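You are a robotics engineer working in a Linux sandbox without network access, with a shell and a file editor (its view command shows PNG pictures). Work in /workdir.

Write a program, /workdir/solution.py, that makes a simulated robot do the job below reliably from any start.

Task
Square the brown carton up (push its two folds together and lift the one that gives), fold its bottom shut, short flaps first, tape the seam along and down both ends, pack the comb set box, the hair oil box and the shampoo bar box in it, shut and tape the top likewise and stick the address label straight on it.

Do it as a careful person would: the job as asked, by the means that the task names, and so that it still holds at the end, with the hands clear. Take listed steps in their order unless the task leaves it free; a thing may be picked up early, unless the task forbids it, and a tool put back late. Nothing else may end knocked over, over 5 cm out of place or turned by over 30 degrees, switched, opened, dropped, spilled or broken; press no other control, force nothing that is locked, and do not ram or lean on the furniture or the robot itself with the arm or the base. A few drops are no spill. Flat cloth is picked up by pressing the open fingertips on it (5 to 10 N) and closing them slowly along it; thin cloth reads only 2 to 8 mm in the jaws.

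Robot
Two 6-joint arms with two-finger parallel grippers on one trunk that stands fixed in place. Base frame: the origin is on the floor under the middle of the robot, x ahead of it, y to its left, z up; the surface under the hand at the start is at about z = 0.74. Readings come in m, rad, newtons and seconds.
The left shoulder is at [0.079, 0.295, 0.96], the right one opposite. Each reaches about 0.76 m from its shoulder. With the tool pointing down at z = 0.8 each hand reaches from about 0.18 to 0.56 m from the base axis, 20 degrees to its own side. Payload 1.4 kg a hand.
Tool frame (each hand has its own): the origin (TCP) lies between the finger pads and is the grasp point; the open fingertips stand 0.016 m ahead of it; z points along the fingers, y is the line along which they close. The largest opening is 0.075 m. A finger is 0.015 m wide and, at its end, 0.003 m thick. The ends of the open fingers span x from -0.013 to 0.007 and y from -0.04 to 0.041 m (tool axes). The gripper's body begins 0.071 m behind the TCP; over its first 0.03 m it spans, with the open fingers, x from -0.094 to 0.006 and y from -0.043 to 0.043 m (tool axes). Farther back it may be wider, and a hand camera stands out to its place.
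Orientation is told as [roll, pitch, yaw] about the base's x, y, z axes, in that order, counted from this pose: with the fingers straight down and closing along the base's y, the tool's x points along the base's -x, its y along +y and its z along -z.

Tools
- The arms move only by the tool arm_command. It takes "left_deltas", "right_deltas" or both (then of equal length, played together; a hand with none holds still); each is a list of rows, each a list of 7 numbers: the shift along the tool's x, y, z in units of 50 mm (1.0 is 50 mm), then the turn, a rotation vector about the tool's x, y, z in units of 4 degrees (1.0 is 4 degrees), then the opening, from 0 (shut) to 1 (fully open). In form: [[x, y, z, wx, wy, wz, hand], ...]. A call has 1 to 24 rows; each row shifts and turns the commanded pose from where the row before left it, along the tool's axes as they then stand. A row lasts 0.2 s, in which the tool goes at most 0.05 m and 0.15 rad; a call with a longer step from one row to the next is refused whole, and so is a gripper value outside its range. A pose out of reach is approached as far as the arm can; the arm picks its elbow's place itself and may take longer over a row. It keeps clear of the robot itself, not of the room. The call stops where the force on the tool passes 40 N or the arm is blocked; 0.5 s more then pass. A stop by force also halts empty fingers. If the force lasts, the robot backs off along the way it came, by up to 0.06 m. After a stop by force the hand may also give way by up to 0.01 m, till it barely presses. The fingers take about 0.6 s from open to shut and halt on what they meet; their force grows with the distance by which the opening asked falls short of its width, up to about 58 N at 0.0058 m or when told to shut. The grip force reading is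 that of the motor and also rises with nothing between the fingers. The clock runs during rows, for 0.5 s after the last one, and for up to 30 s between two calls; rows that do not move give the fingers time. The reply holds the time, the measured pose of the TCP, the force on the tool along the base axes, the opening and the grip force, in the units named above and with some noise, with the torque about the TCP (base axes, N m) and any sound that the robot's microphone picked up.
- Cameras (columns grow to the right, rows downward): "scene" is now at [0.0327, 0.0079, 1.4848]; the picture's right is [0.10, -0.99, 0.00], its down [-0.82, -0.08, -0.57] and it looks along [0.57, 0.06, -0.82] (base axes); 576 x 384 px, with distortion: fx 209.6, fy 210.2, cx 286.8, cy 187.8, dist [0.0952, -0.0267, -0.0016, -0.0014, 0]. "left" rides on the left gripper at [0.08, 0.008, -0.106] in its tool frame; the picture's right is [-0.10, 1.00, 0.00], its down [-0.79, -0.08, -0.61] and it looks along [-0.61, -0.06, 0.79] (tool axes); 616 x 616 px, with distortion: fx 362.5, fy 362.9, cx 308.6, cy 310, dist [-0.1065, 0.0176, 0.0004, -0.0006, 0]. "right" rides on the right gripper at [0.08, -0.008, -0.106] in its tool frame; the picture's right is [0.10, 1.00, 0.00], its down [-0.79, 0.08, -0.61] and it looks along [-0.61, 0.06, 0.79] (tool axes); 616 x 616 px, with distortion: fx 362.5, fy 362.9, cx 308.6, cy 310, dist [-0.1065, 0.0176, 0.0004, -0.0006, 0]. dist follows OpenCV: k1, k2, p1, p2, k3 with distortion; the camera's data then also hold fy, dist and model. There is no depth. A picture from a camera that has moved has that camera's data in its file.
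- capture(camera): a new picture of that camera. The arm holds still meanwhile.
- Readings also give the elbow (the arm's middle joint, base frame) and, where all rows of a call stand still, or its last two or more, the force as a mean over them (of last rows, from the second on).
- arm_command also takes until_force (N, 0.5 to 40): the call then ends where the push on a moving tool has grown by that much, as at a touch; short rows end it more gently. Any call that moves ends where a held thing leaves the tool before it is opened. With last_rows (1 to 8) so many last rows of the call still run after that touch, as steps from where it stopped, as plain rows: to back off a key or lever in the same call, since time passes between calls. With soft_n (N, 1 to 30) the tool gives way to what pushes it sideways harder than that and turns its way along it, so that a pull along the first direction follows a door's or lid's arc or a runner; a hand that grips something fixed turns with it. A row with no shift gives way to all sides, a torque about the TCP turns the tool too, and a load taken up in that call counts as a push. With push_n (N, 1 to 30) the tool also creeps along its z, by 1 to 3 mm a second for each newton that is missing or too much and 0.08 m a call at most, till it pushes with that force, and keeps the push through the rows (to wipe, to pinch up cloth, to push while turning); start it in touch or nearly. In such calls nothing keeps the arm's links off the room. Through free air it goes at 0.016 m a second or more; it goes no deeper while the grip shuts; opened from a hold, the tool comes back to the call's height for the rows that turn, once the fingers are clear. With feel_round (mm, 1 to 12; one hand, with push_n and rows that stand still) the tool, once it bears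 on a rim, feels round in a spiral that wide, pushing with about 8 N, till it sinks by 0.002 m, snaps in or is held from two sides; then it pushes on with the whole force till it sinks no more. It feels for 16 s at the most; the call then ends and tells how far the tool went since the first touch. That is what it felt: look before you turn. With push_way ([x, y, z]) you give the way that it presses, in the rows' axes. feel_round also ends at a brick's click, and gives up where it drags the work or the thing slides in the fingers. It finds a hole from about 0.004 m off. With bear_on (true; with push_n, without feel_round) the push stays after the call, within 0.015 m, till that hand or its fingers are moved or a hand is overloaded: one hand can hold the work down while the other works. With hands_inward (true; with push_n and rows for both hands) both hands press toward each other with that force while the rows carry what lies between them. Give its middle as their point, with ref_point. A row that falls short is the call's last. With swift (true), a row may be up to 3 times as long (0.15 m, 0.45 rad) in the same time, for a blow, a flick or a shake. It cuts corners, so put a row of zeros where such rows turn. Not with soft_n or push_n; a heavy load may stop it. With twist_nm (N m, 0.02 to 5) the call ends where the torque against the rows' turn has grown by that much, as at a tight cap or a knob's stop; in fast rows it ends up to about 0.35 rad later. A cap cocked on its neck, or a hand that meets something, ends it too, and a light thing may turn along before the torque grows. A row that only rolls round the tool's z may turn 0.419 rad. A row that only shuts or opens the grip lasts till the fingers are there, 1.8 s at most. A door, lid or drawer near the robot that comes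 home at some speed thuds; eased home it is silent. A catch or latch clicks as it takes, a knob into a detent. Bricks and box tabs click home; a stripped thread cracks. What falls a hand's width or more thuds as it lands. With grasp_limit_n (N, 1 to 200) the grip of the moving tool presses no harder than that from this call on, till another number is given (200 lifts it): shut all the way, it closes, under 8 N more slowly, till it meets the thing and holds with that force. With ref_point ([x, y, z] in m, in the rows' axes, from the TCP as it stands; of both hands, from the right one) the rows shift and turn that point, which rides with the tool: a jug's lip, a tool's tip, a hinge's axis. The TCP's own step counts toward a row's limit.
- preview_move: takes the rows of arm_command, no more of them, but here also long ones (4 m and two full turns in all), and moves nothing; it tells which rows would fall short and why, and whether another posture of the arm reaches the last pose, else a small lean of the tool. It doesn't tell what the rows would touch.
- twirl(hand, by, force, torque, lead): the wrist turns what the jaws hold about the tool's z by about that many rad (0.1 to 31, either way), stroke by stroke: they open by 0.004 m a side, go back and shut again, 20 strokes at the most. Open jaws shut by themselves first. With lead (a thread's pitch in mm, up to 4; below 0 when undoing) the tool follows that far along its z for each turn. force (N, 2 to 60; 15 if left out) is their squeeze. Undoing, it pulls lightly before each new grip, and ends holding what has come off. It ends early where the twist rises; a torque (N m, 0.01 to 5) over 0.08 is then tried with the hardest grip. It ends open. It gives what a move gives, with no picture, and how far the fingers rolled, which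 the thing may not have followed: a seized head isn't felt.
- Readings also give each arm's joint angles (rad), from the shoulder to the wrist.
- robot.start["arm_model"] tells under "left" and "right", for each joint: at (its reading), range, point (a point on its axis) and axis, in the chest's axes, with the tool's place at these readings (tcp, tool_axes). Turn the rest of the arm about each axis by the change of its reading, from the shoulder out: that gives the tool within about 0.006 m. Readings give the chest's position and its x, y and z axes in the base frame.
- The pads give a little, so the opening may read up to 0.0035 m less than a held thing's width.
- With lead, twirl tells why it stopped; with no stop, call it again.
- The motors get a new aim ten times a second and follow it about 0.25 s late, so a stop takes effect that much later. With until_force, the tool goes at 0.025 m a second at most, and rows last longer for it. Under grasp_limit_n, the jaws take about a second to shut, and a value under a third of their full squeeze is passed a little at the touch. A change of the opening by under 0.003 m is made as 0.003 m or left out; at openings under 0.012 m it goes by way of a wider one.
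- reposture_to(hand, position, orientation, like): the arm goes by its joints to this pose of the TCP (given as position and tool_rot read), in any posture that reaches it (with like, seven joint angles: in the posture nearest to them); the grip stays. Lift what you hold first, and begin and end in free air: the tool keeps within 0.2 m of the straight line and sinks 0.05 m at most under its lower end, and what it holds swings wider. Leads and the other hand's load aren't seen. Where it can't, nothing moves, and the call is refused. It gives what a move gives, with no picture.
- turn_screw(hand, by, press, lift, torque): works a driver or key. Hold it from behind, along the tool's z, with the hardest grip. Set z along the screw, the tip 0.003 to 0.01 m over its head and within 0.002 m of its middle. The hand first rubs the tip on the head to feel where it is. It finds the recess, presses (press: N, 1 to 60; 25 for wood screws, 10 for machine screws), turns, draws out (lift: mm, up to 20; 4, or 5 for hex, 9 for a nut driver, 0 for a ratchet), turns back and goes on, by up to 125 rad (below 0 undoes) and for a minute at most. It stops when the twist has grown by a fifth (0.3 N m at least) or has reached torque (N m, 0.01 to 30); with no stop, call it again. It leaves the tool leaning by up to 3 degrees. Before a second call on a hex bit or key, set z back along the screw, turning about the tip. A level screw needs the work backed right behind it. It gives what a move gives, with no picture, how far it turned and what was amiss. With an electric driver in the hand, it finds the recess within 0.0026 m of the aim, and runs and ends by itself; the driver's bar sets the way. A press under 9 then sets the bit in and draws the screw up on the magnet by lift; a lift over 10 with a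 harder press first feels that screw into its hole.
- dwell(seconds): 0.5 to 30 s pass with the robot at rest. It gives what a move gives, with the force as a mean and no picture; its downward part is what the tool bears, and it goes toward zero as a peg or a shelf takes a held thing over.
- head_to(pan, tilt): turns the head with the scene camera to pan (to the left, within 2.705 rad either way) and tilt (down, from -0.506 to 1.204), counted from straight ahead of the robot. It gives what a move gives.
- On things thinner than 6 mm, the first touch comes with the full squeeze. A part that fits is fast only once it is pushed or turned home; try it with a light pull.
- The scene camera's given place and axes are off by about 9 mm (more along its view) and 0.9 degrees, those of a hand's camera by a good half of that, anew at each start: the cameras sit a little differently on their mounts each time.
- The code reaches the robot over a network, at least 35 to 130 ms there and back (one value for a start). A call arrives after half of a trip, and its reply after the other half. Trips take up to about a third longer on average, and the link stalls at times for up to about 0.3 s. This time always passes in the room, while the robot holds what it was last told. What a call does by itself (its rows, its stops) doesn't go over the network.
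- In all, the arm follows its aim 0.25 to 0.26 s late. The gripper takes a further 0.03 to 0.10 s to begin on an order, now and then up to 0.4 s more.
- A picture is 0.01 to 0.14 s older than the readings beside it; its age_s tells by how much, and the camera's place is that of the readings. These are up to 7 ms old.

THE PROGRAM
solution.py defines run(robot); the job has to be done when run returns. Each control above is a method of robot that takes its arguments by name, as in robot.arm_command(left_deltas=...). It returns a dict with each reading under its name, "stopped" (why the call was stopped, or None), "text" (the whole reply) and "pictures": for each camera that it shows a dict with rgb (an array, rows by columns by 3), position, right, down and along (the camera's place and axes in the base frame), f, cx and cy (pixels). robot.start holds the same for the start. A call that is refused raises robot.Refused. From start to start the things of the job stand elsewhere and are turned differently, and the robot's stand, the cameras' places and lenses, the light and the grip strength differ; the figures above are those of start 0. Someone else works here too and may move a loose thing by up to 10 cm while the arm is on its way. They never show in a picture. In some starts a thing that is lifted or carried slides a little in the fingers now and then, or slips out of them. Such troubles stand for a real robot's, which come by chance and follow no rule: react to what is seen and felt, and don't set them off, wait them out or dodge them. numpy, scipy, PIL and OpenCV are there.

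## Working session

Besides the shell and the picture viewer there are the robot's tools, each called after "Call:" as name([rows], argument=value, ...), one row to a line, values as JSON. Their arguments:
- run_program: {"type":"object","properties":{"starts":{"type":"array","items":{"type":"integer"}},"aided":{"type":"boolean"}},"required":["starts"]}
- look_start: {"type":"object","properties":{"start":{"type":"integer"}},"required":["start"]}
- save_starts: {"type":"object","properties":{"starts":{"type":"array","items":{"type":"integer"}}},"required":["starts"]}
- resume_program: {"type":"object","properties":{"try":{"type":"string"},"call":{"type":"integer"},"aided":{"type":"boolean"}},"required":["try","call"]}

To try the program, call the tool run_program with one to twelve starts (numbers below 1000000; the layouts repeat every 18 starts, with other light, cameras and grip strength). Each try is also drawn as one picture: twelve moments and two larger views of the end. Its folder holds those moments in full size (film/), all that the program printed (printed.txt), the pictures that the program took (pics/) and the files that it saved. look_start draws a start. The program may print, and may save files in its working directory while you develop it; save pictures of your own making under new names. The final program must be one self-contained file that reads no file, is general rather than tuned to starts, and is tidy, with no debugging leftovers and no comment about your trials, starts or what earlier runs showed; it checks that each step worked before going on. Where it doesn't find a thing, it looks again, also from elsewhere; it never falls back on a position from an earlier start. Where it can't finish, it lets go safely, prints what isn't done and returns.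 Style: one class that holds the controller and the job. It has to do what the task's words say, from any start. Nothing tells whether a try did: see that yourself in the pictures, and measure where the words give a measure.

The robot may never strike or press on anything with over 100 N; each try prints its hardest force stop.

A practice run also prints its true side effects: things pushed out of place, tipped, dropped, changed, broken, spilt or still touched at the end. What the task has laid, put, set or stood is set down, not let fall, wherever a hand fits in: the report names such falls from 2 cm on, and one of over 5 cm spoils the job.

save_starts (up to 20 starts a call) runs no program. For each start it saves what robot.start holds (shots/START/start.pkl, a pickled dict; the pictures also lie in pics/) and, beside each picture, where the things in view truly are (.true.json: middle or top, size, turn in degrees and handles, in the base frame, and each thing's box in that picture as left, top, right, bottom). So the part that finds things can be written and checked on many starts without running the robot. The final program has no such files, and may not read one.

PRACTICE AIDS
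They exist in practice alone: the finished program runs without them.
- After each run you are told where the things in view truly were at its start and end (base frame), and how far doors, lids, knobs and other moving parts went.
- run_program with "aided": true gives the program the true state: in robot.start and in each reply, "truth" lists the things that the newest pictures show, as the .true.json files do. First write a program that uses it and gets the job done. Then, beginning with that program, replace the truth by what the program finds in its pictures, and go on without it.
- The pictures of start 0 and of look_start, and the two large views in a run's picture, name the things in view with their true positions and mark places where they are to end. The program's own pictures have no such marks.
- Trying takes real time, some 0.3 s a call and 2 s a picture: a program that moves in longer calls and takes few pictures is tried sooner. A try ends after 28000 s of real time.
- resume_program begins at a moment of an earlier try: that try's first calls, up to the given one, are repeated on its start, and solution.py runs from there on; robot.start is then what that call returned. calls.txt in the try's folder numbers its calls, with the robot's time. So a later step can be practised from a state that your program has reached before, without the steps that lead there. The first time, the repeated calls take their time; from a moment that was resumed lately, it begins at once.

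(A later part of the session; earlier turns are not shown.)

View /workdir/tmp/m.png

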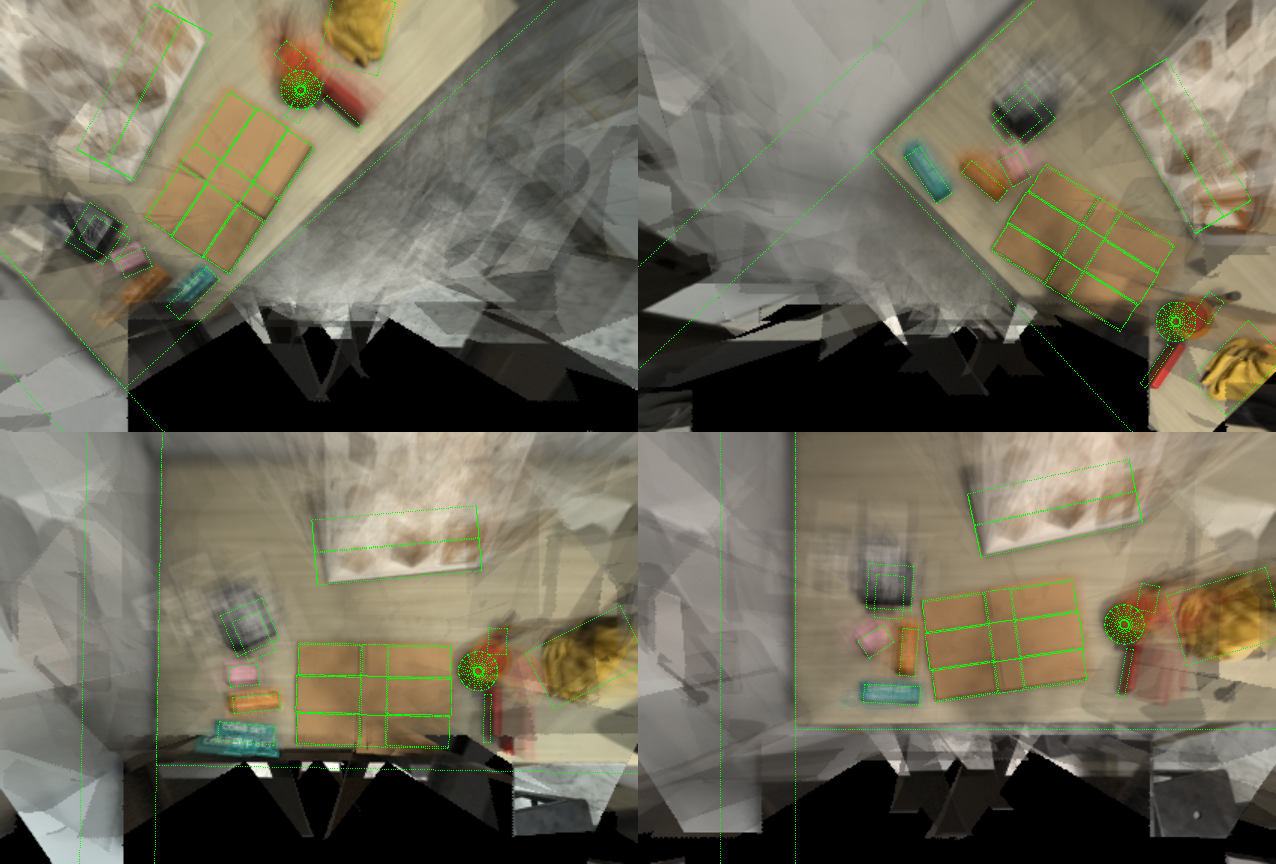

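```bash
cd /workdir && ls src exp tmp runs | head -150
```

```text
exp:
e1.py
e2.py
e3.py
e4.py
e5.py
e6.py
e7.py
e7b.py
e8.py
e9.py
f1.py
f2.py
f3.py
g1.py
g2.py
g3.py
p1.py
p2.py
s1.py
s2.py
s3.py
t1.py
t2.py
t3.py
t4.py
t5.py
t6.py
t7.py
t8.py
t9.py
u1.py
u2.py
u3.py
u4.py
u5.py
u6.py
v1.py
v2.py
w1.py

runs:
002_start0
003_start0
004_start0
005_start0
006_start0
007_start0
007_start1
007_start2
008_start0
009_start0
010_start0
011_start0
012_start0
013_start0
014_start0
015_start0
016_start0
017_start0
018_start0
019_start0
020_start0
021_start0
022_start0
023_start0
024_start0
025_start0
026_start0
027_start0
028_start0
029_start0
030_start0
031_start0
032_start0
033_start0
034_start0
035_start0
036_start0
037_start0
038_start0
039_start0
040_start0
041_start0
042_start0
043_start0
044_start0
045_start0
046_start0
047_start0
048_start0
049_start0
050_start0
051_start0
052_start0
053_start0
054_start0
055_start0
056_start0
057_start0
058_start0
059_start0
060_start0
061_start0
062_start0
063_start0
064_start0
065_start0
066_start0
067_start0
068_start13
068_start16
068_start17
068_start4

src:
00_head.py
10_motion.py
15_travel.py
20_calib.py
25_things.py
30_survey.py

tmp:
a.png
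a.txt
ba.py
ba_007_start0.pkl
ba_007_start1.pkl
ba_007_start2.pkl
c1.py
c10.py
c2.py
c3.py
c3a.txt
c4.py
c5.py
c6.py
c7.py
c8.py
c9.py
cal1.py
cal2.py
cal_0.pkl
col.py
col0.py
col2.py
col3.py
d1.py
d1a.txt
```

```bash
cd /workdir && cat src/00_head.py src/10_motion.py
```

```text
"""Square up, fold, tape, pack and label a brown carton with two arms.

The robot first calibrates its arms and cameras against each other. It knows each thing as a set of boxes, whose
outline it fits to the pictures. Every step is rehearsed on that model, to choose where and how it can be done.
"""
import copy
import itertools

import cv2
import numpy as np
from scipy.ndimage import binary_dilation, binary_fill_holes
from scipy.sparse import coo_matrix
from scipy.sparse.csgraph import connected_components
from scipy.spatial.transform import Rotation

X, Y, Z = np.eye(3)
TABLE = 0.74
MAP, CELL = ((-0.15, 1.0), (-0.85, 0.85)), 0.004

# The robot.
HANDS = ("left", "right")
CAMERAS = HANDS + ("scene",)
SIDE = {"left": 1.0, "right": -1.0}
TOOL_DOWN = np.diag([-1.0, 1.0, -1.0])
FULL_OPENING = 0.075
TIP = np.array([-0.002, 0.0, 0.016])
JOINT_LOW = np.array([-2.583, -1.536, 0.035, -1.536, 0.035, -2.059])
JOINT_HIGH = np.array([3.019, 2.059, 3.054, 1.536, 3.107, 2.059])
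JOINT_FLEX = np.array([0, 0.0012, 0, 0.0075, 0.016, 0.016])
JOINT_STIFFNESS = np.array([80.0, 80.0, 80.0, 10.0, 10.0, 10.0])
JOINT_FRICTION = np.array([0.004, 0.010, 0.010, 0.007, 0.007, 0.006])
TRUNK = ((-.07, 0, .43), (.46, .86, .866))

# Balls (x, y, z, radius) that fill the arm: a finger, from its pad; the hand, in the tool's frame; the wrist motor.
FINGER_BALLS = np.array([(-.002, .003, .011, .005), (-.008, .007, -.008, .008), (-.030, .007, -.016, .007),
                         (-.006, .011, -.032, .012), (-.055, .012, -.038, .011), (-.005, .014, -.058, .015),
                         (-.045, .014, -.060, .016), (-.080, .014, -.060, .016)])
HAND_BALLS = np.array([(-.070, 0, -.100, .030), (-.020, 0, -.100, .030), (-.044, 0, -.125, .036),
                       (-.044, 0, -.170, .034), (.035, 0, -.122, .012), (.083, 0, -.118, .021)])
WRIST_BALLS = np.array([(.045, 0, .031), (.080, 0, .033), (.050, .045, .032)])

# How far the true robot may differ from its readings: joint offsets, arm base, camera shift and camera turn.
ARM_SPREAD = [0.01, 0.012, 0.015, 0.04, 0.03, 0.04] + [0.015] * 3 + [0.004, 0.004, 0.008] + [0.006] * 3
ERROR_SPREAD = np.array(ARM_SPREAD * 2 + [0.007, 0.007, 0.012] + [0.01] * 3)

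# Joint angles (degrees, the same for both arms) that show the table from all sides, high above the things on it.
REST = (0, -17, 103, 79, 90, 0)
SURVEY = ((12, -36, 154, 27, 67, 59), (-13, -39, 124, 66, 40, 66), (14, 2, 118, 36, 86, 109),
          (30, -13, 88, 72, 75, 79), (23, 24, 95, 54, 87, 64), (42, -8, 117, 60, 106, 30),
          (25, 25, 88, 62, 88, 1), (39, -6, 146, -12, 101, -86), (6, 11, 108, 44, 76, -60),
          (22, 25, 87, 64, 89, -87), (17, 13, 86, 51, 77, -90), (20, -24, 97, 72, 95, -67))

# Colours as (log red/green, log blue/green), counted from the table's.
COLOURS = {"table": [(0, 0)], "grey": [(-.05, .17)], "brown": [(.165, -.16)], "pink": [(.2, .21)],
           "orange": [(.29, -.42), (.37, -.7), (.42, -1.0)], "yellow": [(.12, -.55), (.19, -.9), (.26, -1.3)],
           "teal": [(-.35, .15), (-.8, .17)], "red": [(.7, .05), (1.1, .03)]}
LOOKS = {"carton": ("brown",), "comb set box": ("teal",), "hair oil box": ("orange",), "shampoo bar box": ("pink",),
         "label": ("white",), "gun": ("red", "orange")}

# The things. The carton's length lies along its seam; its flaps count near, left, far, right.
LENGTH, WIDTH, HEIGHT, FLAP, BOARD = 0.240, 0.170, 0.101, 0.0845, 0.004
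BOXES = {"comb set box": (.048, .150, .026), "hair oil box": (.042, .125, .040), "shampoo bar box": (.054, .078, .032)}
LABEL = (.114, .076, .001)
FEEDER = ((.026, 0, -.0378), (.118, .120, .0745))
ROLL, ROLLER, HANDLE = np.array([(.039, .009, .0305), (.142, -.053, .029), (-.087, -.018, .034)])
ON_TABLE = np.array([.01, .01, 0, 0, 0, 5])
LEAFLET = (.420, .285, 18)
GUN_WEIGHT, GUN_CENTRE = 4.2, np.array([.03, -.005, .027])


def unit(v):
    v = np.asarray(v, float)
    return v / np.linalg.norm(v)


def rot(axis, degrees):
    return cv2.Rodrigues(unit(axis) * np.radians(degrees))[0]


def pose(position=(0, 0, 0), rotation=np.eye(3)):
    frame = np.eye(4)
    frame[:3, :3] = rotation
    frame[:3, 3] = position
    return frame


def on_table(x, y, yaw):
    return pose((x, y, TABLE), rot(Z, yaw))


def yaw_of(frame):
    return np.degrees(np.arctan2(frame[1, 0], frame[0, 0]))


def wrapped(degrees, period=360):
    return (degrees + period / 2) % period - period / 2


def inverse(frame):
    return pose(-frame[:3, :3].T @ frame[:3, 3], frame[:3, :3].T)


def apply(frame, points):
    return np.asarray(points, float) @ frame[:3, :3].T + frame[:3, 3]


def shifted(frame, shift):
    return pose(frame[:3, 3] + np.asarray(shift, float), frame[:3, :3])


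def turn_between(a, b):
    """Rotation vector, in the axes of frame a, that turns it into frame b."""
    return Rotation.from_matrix(a[:3, :3].T @ b[:3, :3]).as_rotvec()


def blend(a, b, t):
    return pose(a[:3, 3] + t * (b[:3, 3] - a[:3, 3]), a[:3, :3] @ cv2.Rodrigues(turn_between(a, b) * t)[0])


def tool_axes(fingers, camera_side):
    """Tool rotation with z along `fingers` and x (the camera's side) towards `camera_side`."""
    z = unit(fingers)
    x = unit(np.asarray(camera_side, float) - z * np.dot(z, camera_side))
    return np.column_stack([x, np.cross(z, x), z])


def down(yaw=0.0, lean=0.0):
    """Fingers down, turned by yaw, their tips leaning away from the camera's side by lean (degrees)."""
    return rot(Z, yaw) @ rot(Y, -lean) @ TOOL_DOWN


def tip_at(point, rotation):
    """Tool pose that puts the fingertips at a point."""
    return pose(np.asarray(point, float) - rotation @ TIP, rotation)


def solids(boxes):
    """Frames and sizes of a list of boxes, as two arrays."""
    return np.array([b[0] for b in boxes]).reshape(-1, 4, 4), np.array([b[1] for b in boxes], float).reshape(-1, 3)


def distances(points, frames, sizes):
    """Distance of each point from each box (negative inside)."""
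    beyond = np.abs(np.einsum("mji,nmj->nmi", frames[:, :3, :3], points[:, None] - frames[:, :3, 3])) - sizes / 2
    return np.linalg.norm(np.maximum(beyond, 0), axis=2) + np.minimum(beyond.max(axis=2), 0)


def first_hit(origin, lines, frames, sizes):
    """How far each line runs from its origin before it meets one of the boxes."""
    start = np.einsum("mji,...mj->...mi", frames[:, :3, :3], origin[..., None, :] - frames[:, :3, 3])
    along = (lines @ frames[:, :3, :3]).transpose(1, 0, 2) + 1e-12
    a, b = (-sizes / 2 - start) / along, (sizes / 2 - start) / along
    enter, leave = np.minimum(a, b).max(2), np.maximum(a, b).min(2)
    return np.where((enter <= leave) & (enter > 0), enter, np.inf).min(1, initial=np.inf)


def edge_points(sizes, step):
    """Points along the edges of boxes: the box of each, its place in that box and the edge's direction."""
    found = []
    for index, size in enumerate(sizes):
        for axis in np.flatnonzero(size > 0.008):
            count = int(size[axis] / step) + 1
            grid = [(np.arange(count) + 0.5) / count - 0.5 if i == axis else (-0.5, 0.5) for i in range(3)]
            found += [(index, *(size * p), axis) for p in itertools.product(*grid)]
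    found = np.array(found)
    return found[:, 0].astype(int), found[:, 1:4], np.eye(3)[found[:, 4].astype(int)]


def placed(frames, points):
    """Each point moved by its own frame."""
    return np.einsum("nij,nj->ni", frames[:, :3, :3], points) + frames[:, :3, 3]


def newton_step(residuals, x, nudge=1e-4):
    """One Gauss-Newton step towards the least squares of a function."""
    here = residuals(x)
    slopes = np.column_stack([(residuals(x + nudge * e) - here) / nudge for e in np.eye(len(x))])
    return -np.linalg.solve(slopes.T @ slopes, slopes.T @ here)


class Failed(Exception):
    """A step of the job could not be done."""


class CartonPacker:
    def __init__(self, robot):
        self.robot = robot
        self.state = robot.start
        self.chest = np.array(self.state["chest position"], float)
        self.command = {h: self.reading(h) for h in HANDS}
        self.aim = dict(self.command)
        self.opening = {h: self.width(h) for h in HANDS}
        self.push = {h: np.zeros(3) for h in HANDS}
        self.drag = {h: np.zeros(6) for h in HANDS}
        self.errors = self.split_errors(np.zeros(len(ERROR_SPREAD)))
        self.mount = {h: inverse(self.command[h]) @ self.given_frame(self.state["pictures"][h]) for h in HANDS}
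        self.table_colour = {}
        self.working_point = {h: TIP for h in HANDS}
        self.load = {h: (0.0, TIP) for h in HANDS}
        self.carried = {h: np.zeros((0, 4)) for h in HANDS}
        self.things = {}
        self.colours = dict(LOOKS)
        self.fixtures = []
        self.table_corner = None
        self.stance = "lying"

    # ------------------------------------------------------------------ kinematics

    def reading(self, hand):
        turn = Rotation.from_euler("xyz", self.state[hand + "_tool_rot"]).as_matrix()
        return pose(self.state[hand + "_position"], turn @ TOOL_DOWN)

    def force(self, hand):
        return np.array(self.state[hand + "_contact_force"], float)

    def width(self, hand):
        return self.state[hand + "_gripper_width"]

    def links(self, hand, q):
        """Tool pose for joint angles, with a point and the axis of every joint."""
        side = SIDE[hand]
        offsets = ((0.06, 0.3 * side, 0), (0.02, 0, 0), (0, 0, 0.264), (-0.06, 0, 0.245), (0, 0, -0.074), (0, 0, 0))
        local_axes = (-side * Z, Y, Y, Y, side * X, side * Z)
        point, turn, points, axes = self.chest, np.eye(3), [], []
        for offset, axis, angle in zip(offsets, local_axes, q - (0, 0, 0, np.pi, np.pi / 2, 0)):
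            point = point + turn @ offset
            points.append(point)
            axes.append(turn @ axis)
            turn = turn @ cv2.Rodrigues(axis * angle)[0]
        turn = turn @ TOOL_DOWN
        return pose(point + turn @ (0.044, 0, 0.1663), turn), np.array(points), np.array(axes)

    def joints_for(self, hand, frame):
        """Joint angles for a tool pose and their least distance from a limit (negative: out of reach)."""
        side = SIDE[hand]
        wrist = apply(frame, (-0.044, 0, -0.1663)) - self.chest - (0.06, 0.3 * side, 0)
        azimuth = np.arctan2(wrist[1], wrist[0])
        c, s = np.cos(azimuth), np.sin(azimuth)
        m = np.array([[c, s, 0], [-s, c, 0], [0, 0, 1]]) @ frame[:3, :3] @ TOOL_DOWN
        pitch = np.pi + np.arctan2(m[0, 2], m[2, 2])
        if pitch > 1.7 * np.pi:
            pitch -= 2 * np.pi
        sway = -np.arcsin(np.clip(m[1, 2], -1, 1))
        roll = np.arctan2(m[1, 0], m[1, 1])
        out = np.hypot(wrist[0], wrist[1]) - 0.02 - 0.074 * np.sin(pitch)
        up = wrist[2] - 0.074 * np.cos(pitch)
        upper, fore = 0.264, np.hypot(0.245, 0.06)
        cosine = (out ** 2 + up ** 2 - upper ** 2 - fore ** 2) / (2 * upper * fore)
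        bend = np.arccos(np.clip(cosine, -1, 1))
        shoulder = np.arctan2(out, up) - np.arctan2(fore * np.sin(bend), upper + fore * np.cos(bend))
        elbow = bend + np.arctan2(0.06, 0.245)
        q = np.array([-side * azimuth, shoulder, elbow, pitch - shoulder - elbow, np.pi / 2 + side * sway, side * roll])
        margin = min(np.min(q - JOINT_LOW), np.min(JOINT_HIGH - q), 4 * (0.985 - cosine))
        return q, margin

    def torques(self, hand, q, *loads):
        """Joint torques from forces, each given with its point of attack in the tool's frame."""
        frame, points, axes = self.links(hand, q)
        return np.sum(axes * sum(np.cross(apply(frame, at) - points, force) for force, at in loads), axis=1)

    def sag(self, hand, q):
        """How far the weight of the hand and its load bends each joint beyond its reading."""
        weight, centre = self.load[hand]
        return JOINT_FLEX * self.torques(hand, q, (-11.0 * Z, (-0.04, 0, -0.13)), (-weight * Z, centre))

    def true_pose(self, hand, q, errors=None):
        errors = self.errors[hand] if errors is None else errors
        return shifted(self.links(hand, q + errors[:6] + self.sag(hand, q))[0], errors[6:9])

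    def motor_angles(self, hand, frame):
        """Joint readings at which the tool truly has this pose."""
        q = self.joints_for(hand, shifted(frame, -self.errors[hand][6:9]))[0]
        return q - self.errors[hand][:6] - self.sag(hand, q)

    def tool(self, hand):
        return self.true_pose(hand, self.joints_for(hand, self.reading(hand))[0])

    def reach(self, hand, frames):
        """The least margin to the joints' limits over these tool poses."""
        worst = np.inf
        for frame in frames:
            q, margin = self.joints_for(hand, shifted(frame, -self.errors[hand][6:9]))
            q = q - self.errors[hand][:6]
            worst = min(worst, margin, np.min(q - JOINT_LOW), np.min(JOINT_HIGH - q))
        return worst

    def balls(self, hand, frame, opening, loaded=True):
        """Centres and radii of balls that fill an arm, from the fingertips to the upper arm."""
        q = self.joints_for(hand, frame)[0]
        _, points, axes = self.links(hand, q)
        finger = FINGER_BALLS + (0, opening / 2, 0, 0)
        on_tool = np.vstack([finger, finger * (1, -1, 1, 1), HAND_BALLS] + [self.carried[hand]] * loaded)
        shoulder, elbow, fore, wrist = points[1:5]
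        motor = wrist + np.outer(WRIST_BALLS[:, 0], SIDE[hand] * axes[4]) + np.outer(WRIST_BALLS[:, 1], unit(fore - wrist))
        arm = np.vstack([np.linspace(fore, elbow, 6), np.linspace(elbow, shoulder, 6)[1:4]])
        radii = np.r_[on_tool[:, 3], WRIST_BALLS[:, 2], .042, .032, .03, .032, .04, .045, .04, .04, .04]
        return np.vstack([apply(frame, on_tool[:, :3]), motor, arm]), radii

    def body_gap(self, hand, centres, radii):
        """Clearance of an arm's balls from the trunk, the head's column and the arm's own foot."""
        centres, radii = centres[:-8], radii[:-8]
        trunk = distances(centres, *solids([(pose(TRUNK[0]), TRUNK[1])]))[:, 0]
        column = np.hypot(centres[:, 0] + 0.04, centres[:, 1]) - 0.025
        from_foot = centres - (0.06, 0.3 * SIDE[hand], 0.965)
        foot = np.linalg.norm(np.c_[from_foot[:, :2], np.maximum(from_foot[:, 2], 0)], axis=1) - 0.055
        return np.min(np.minimum.reduce([trunk, column, foot]) - radii)

    @staticmethod
    def gap_between(one, other):
        return np.min(np.linalg.norm(one[0][:, None] - other[0], axis=2) - one[1][:, None] - other[1])

    # ------------------------------------------------------------------ motion

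    def call(self, name, **arguments):
        reply = getattr(self.robot, name)(**arguments)
        if "time_s" in reply:
            self.state = reply
        return reply

    def move(self, left=None, right=None, speed=1.0, **options):
        """Lead the hands through waypoints.

        A waypoint is a tool pose, an opening (m), a force for the fingertips to exert (N), or a tuple of these.
        """
        paths = {h: p if isinstance(p, list) else [p] for h, p in zip(HANDS, (left, right)) if p is not None}
        rows = {h: [] for h in paths}
        at = {h: (self.opening[h], self.push[h], self.aim[h]) for h in paths}
        for i in range(max(map(len, paths.values()))):
            goals, count = {h: list(at[h]) for h in paths}, 1
            for h, path in paths.items():
                entry = path[min(i, len(path) - 1)]
                for part in entry if isinstance(entry, tuple) else (entry,):
                    goals[h][np.ndim(part)] = part
                size = max(np.linalg.norm(goals[h][2][:3, 3] - at[h][2][:3, 3]) / 0.035,
                           np.linalg.norm(turn_between(at[h][2], goals[h][2])) / 0.11)
                size += np.linalg.norm(goals[h][1] - at[h][1]) / 6
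                count = max(count, int(np.ceil(size / speed - 1e-6)))
            for h in paths:
                for t in np.arange(1, count + 1) / count:
                    rows[h].append((goals[h][0], at[h][1] + t * (goals[h][1] - at[h][1]), blend(at[h][2], goals[h][2], t)))
            at = goals
        return self.play(rows, **options)

    def play(self, rows, **options):
        """Send rows of (opening, force, pose); returns why the motion was stopped, or None."""
        for first in range(0, len(next(iter(rows.values()))), 24):
            deltas = {}
            for h, listed in rows.items():
                deltas[h + "_deltas"] = []
                before = self.motor_angles(h, self.aim[h])
                for self.opening[h], self.push[h], self.aim[h] in listed[first:first + 24]:
                    q = self.motor_angles(h, self.aim[h])
                    self.drag[h] = np.clip(self.drag[h] + 2 * (q - before), -JOINT_FRICTION, JOINT_FRICTION)
                    deltas[h + "_deltas"].append(self.row(h, q))
                    before = q
            reply = self.call("arm_command", **deltas, **options)
            stopped = reply["stopped"] or ("out of reach" if "out of reach" in reply["text"] else None)
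            if stopped:
                for h in HANDS if reply["stopped"] else rows:
                    self.command[h], self.aim[h] = self.reading(h), self.tool(h)
                    self.drag[h], self.push[h] = np.zeros(6), np.zeros(3)
                return stopped
        return None

    def row(self, hand, q):
        """The row that commands these joint readings, with allowance for friction and for the force to exert."""
        weight, centre = self.load[hand]
        torques = self.torques(hand, q, (self.push[hand], self.working_point[hand]), (weight * Z, centre))
        q = q + self.drag[hand] + torques / JOINT_STIFFNESS
        frame = self.links(hand, np.clip(q, JOINT_LOW + 0.002, JOINT_HIGH - 0.002))[0]
        shift = apply(inverse(self.command[hand]), frame[:3, 3])
        turn = turn_between(self.command[hand], frame)
        part = 1 / max(1.0, np.linalg.norm(shift) / 0.049, np.linalg.norm(turn) / 0.148)
        self.command[hand] = blend(self.command[hand], frame, part)
        opening = np.clip(self.opening[hand] / FULL_OPENING, 0, 1)
        return [float(v) for v in (*(part * shift / 0.05), *(part * np.degrees(turn) / 4), opening)]

    def miss(self, hand):
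        """Where the working point is, counted from where it is meant to be."""
        return apply(self.tool(hand), self.working_point[hand]) - apply(self.aim[hand], self.working_point[hand])

    def settle(self, *hands, tolerance=0.0012):
        """In free air, take up what the joints' friction has left of the last motion."""
        for _ in range(4):
            off = [h for h in hands if np.linalg.norm(self.miss(h)) > tolerance]
            if not off:
                return
            deltas = {}
            for h in off:
                wanted = self.motor_angles(h, self.aim[h])
                lag = wanted - self.joints_for(h, self.reading(h))[0]
                self.drag[h] = np.clip(self.drag[h] + lag, -JOINT_FRICTION - 0.03, JOINT_FRICTION + 0.03)
                deltas[h + "_deltas"] = [self.row(h, wanted)]
            self.call("arm_command", **deltas)
```

```bash
cd /workdir && cat src/15_travel.py src/20_calib.py
```

```text
    # ------------------------------------------------------------------ ways through free air

    def gaps(self, hand, frame, opening, other):
        """Clearances of an arm from the other arm's balls, from the robot's body and from each known obstacle."""
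        centres, radii = self.balls(hand, frame, opening)
        return np.array([self.gap_between((centres, radii), other) - 0.012, self.body_gap(hand, centres, radii) - 0.012]
                        + [np.min(box_distance(centres, *box) - radii) for box in self.obstacles.values()])

    def other_arm(self, hand):
        other = HANDS[hand == "left"]
        return self.balls(other, self.aim[other], self.opening[other])

    def by_joints(self, hand, start, goal):
        """Tool poses on the way that turns every joint evenly."""
        a, b = self.motor_angles(hand, start), self.motor_angles(hand, goal)
        count = int(np.abs(a - b).max() / 0.095) + 1
        return [self.true_pose(hand, a + (b - a) * t) for t in np.arange(1, count) / count] + [goal]

    def way(self, hand, goal, opening):
        """Tool poses that lead to a goal clear of everything known, or None."""
        other = self.other_arm(hand)
        ends = [self.gaps(hand, f, opening, other) for f in (self.aim[hand], goal)]
        needed = np.minimum(np.minimum(*ends), 0.025) - 0.003
        sideways = [np.zeros(3)] + [rot(Z, a) @ X for a in range(0, 360, 90)]
        dodges = [size * unit(side + up * Z) for size in (0.03, 0.06, 0.1, 0.15, 0.21)
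                  for up in (1, 0.01) for side in sideways[up < 1:]]

        def spare(frame):
            return np.min(self.gaps(hand, frame, opening, other) - needed)

        def between(start, end, depth):
            path = self.by_joints(hand, start, end)
            spares = [spare(f) for f in path]
            if min(spares) > 0:
                return path
            stops = (shifted(path[int(np.argmin(spares))], dodge) for dodge in dodges if depth)
            for stop in itertools.islice((f for f in stops if self.reach(hand, [f]) > 0.03 and spare(f) > 0.002), 3):
                first = between(start, stop, depth - 1)
                second = first and between(stop, end, depth - 1)
                if second:
                    return first + second
            return None

        return between(self.aim[hand], goal, 3)

    def travel(self, hand, goal, opening=None):
        """Go to a pose through free air."""
        opening = self.opening[hand] if opening is None else opening
        path = self.way(hand, goal, max(opening, self.opening[hand]))
        if path is None:
            raise Failed(f"the {hand} arm finds no free way")
        stopped = self.move(**{hand: [(f, opening) for f in path]}, speed=1.25)
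        if stopped:
            raise Failed(f"the {hand} arm was stopped on its way ({stopped})")

    @staticmethod
    def rest_pose(hand):
        return pose((0.27, 0.31 * SIDE[hand], 1.06), down(0, 15))

    # ------------------------------------------------------------------ cameras

    @staticmethod
    def given_frame(picture):
        u, _, v = np.linalg.svd(np.column_stack([picture["right"], picture["down"], picture["along"]]))
        return pose(picture["position"], u @ v)

    def looks(self, *cameras):
        """Views from these cameras, once the arms have come to rest."""
        self.call("dwell", seconds=0.6)
        return [self.as_view(c, self.call("capture", camera=c)["pictures"][c]) for c in cameras]

    def as_view(self, camera, picture):
        """A picture without its distortion, with the camera's place and the arms' postures."""
        lens = np.array([[picture["f"], 0, picture["cx"]], [0, picture.get("fy", picture["f"]), picture["cy"]], [0, 0, 1]])
        rgb = np.asarray(picture["rgb"], np.uint8)
        maps = cv2.initUndistortRectifyMap(lens, np.array(picture.get("dist", np.zeros(5)), float), None, lens,
                                           rgb.shape[1::-1], cv2.CV_32FC1)
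        view = {"camera": camera, "lens": lens, "given": self.given_frame(picture),
                "rgb": cv2.remap(rgb, *maps, cv2.INTER_CUBIC),
                "valid": cv2.remap(np.ones(rgb.shape[:2], np.uint8), *maps, cv2.INTER_NEAREST),
                "arms": {h: (self.joints_for(h, self.reading(h))[0], self.width(h)) for h in HANDS}}
        if camera in HANDS:
            view["q"] = self.joints_for(camera, view["given"] @ inverse(self.mount[camera]))[0]
        view["frame"] = self.camera_frame(view, self.errors)
        return view

    def camera_frame(self, view, errors):
        camera, error = view["camera"], errors[view["camera"]]
        base = self.true_pose(camera, view["q"], error) @ self.mount[camera] if camera in HANDS else view["given"]
        return base @ pose(error[-6:-3], cv2.Rodrigues(error[-3:])[0])

    @staticmethod
    def project(view, points, frame=None):
        """Pixels of points; those behind the camera come out far beside the picture."""
        local = apply(inverse(view["frame"] if frame is None else frame), points)
        return local[..., :2] / np.maximum(local[..., 2:], 1e-3) * np.diag(view["lens"])[:2] + view["lens"][:2, 2]

    @staticmethod
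    def sight_lines(view, pixels):
        """Unit directions of pixels, in the camera's axes."""
        lines = np.column_stack([(pixels - view["lens"][:2, 2]) / np.diag(view["lens"])[:2], np.ones(len(pixels))])
        return lines / np.linalg.norm(lines, axis=1, keepdims=True)

    # ------------------------------------------------------------------ self-calibration

    @staticmethod
    def split_errors(scaled):
        return dict(zip(CAMERAS, np.split(scaled * ERROR_SPREAD, [15, 30])))

    def error_prior(self, scaled):
        """Residuals that keep the errors likely, and the hands about where they are read."""
        drift = []
        for h in HANDS:
            usual = pose((0.38, 0.17 * SIDE[h], 0.85), down())
            drift.append(self.true_pose(h, self.joints_for(h, usual)[0], self.split_errors(scaled)[h])[:3, 3] - usual[:3, 3])
        return np.r_[scaled, np.ravel(drift) / 0.005]

    def adopt_errors(self, scaled, views):
        self.errors = self.split_errors(scaled)
        for view in views:
            view["frame"] = self.camera_frame(view, self.errors)
            view.pop("clear", None)
        for h in HANDS:
            self.aim[h] = self.true_pose(h, self.joints_for(h, self.command[h])[0] - self.drag[h])

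    def tracks(self, views):
        """Features seen in three or more views: for each sighting its view, its feature and its sight line."""
        sift, equalise, lines, codes = cv2.SIFT_create(900, contrastThreshold=0.015), cv2.createCLAHE(3, (6, 6)), [], []
        for view in views:
            zoom = 2 if view["camera"] == "scene" else 1
            grey = equalise.apply(cv2.cvtColor(view["rgb"], cv2.COLOR_RGB2GRAY))
            keys, code = sift.detectAndCompute(cv2.resize(grey, None, fx=zoom, fy=zoom, interpolation=cv2.INTER_CUBIC), None)
            lines.append(self.sight_lines(view, (np.array([k.pt for k in keys]) + 0.25) / zoom - 0.5))
            codes.append(np.sqrt(code / code.sum(1, keepdims=True)))
        first, links = np.cumsum([0] + [len(c) for c in codes]), [np.zeros((0, 2), int)]
        for i, j in itertools.combinations(range(len(views)), 2):
            likeness = codes[i] @ codes[j].T
            rows, best = np.arange(len(likeness)), likeness.argmax(1)
            top = likeness[rows, best]
            mutual = top >= likeness.max(0)[best]
            likeness[rows, best] = 0
            moved = np.linalg.norm(lines[i] - lines[j][best], axis=1) > 0.012
            rows = rows[mutual & moved & (1 - top < 0.64 * (1 - likeness.max(1)))]
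            if len(rows) < 12:
                continue
            a, b = lines[i][rows], lines[j][best[rows]]
            inliers = cv2.findEssentialMat(a[:, :2] / a[:, 2:], b[:, :2] / b[:, 2:], np.eye(3), cv2.RANSAC, 0.99, 0.003, 200)[1]
            if inliers is not None and inliers.sum() >= 12:
                rows = rows[inliers[:, 0] > 0]
                links.append(np.column_stack([first[i] + rows, first[j] + best[rows]]))
        links = np.vstack(links)
        feature = connected_components(coo_matrix((np.ones(len(links)), links.T), (first[-1],) * 2), directed=False)[1]
        seen_in = np.repeat(np.arange(len(views)), np.diff(first))
        counts = np.zeros((feature.max() + 1, len(views)), int)
        np.add.at(counts, (feature, seen_in), 1)
        keep = ((counts.max(1) == 1) & (counts.sum(1) >= 3))[feature]
        return seen_in[keep], np.unique(feature[keep], return_inverse=True)[1], np.vstack(lines)[keep]

    def calibrate(self, views):
        """Find the errors of joints, arm bases and cameras that make all views agree; returns the features' places."""
        seen_in, feature, lines = self.tracks(views)
        gather = coo_matrix((np.ones(len(feature)), (feature, np.arange(len(feature))))).tocsr()

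        def misses(x, weights):
            errors = self.split_errors(x)
            frames = np.array([self.camera_frame(v, errors) for v in views])[seen_in]
            origins, along = frames[:, :3, 3], np.einsum("nij,nj->ni", frames[:, :3, :3], lines)
            across = (np.eye(3) - along[:, :, None] * along[:, None]) * weights[:, None, None] ** 2
            sums = (gather @ across.reshape(-1, 9)).reshape(-1, 3, 3) + 1e-12 * np.eye(3)
            points = np.linalg.solve(sums, (gather @ np.einsum("nij,nj->ni", across, origins))[..., None])[..., 0]
            ranges = np.linalg.norm(points[feature] - origins, axis=1)
            return (points[feature] - origins) / ranges[:, None] - along, ranges, points

        def residuals(x):
            return np.r_[(misses(x, trust / ranges)[0] * trust[:, None]).ravel() / 0.004, self.error_prior(x)]

        scaled, trust, ranges = np.zeros(len(ERROR_SPREAD)), np.ones(len(lines)), np.ones(len(lines))
        for scale in (0.06, 0.03, 0.015, 0.008, 0.005, 0.003):
            for _ in range(3):
                angles, ranges, points = misses(scaled, trust / ranges)
                trust = 1 / (1 + np.sum(angles ** 2, 1) / scale ** 2) * np.where(ranges > 0.12, 1, 1e-3)
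            scaled = scaled + newton_step(residuals, scaled)
        self.adopt_errors(scaled, views)
        return points[gather @ (trust > 0.5) >= 3]
```

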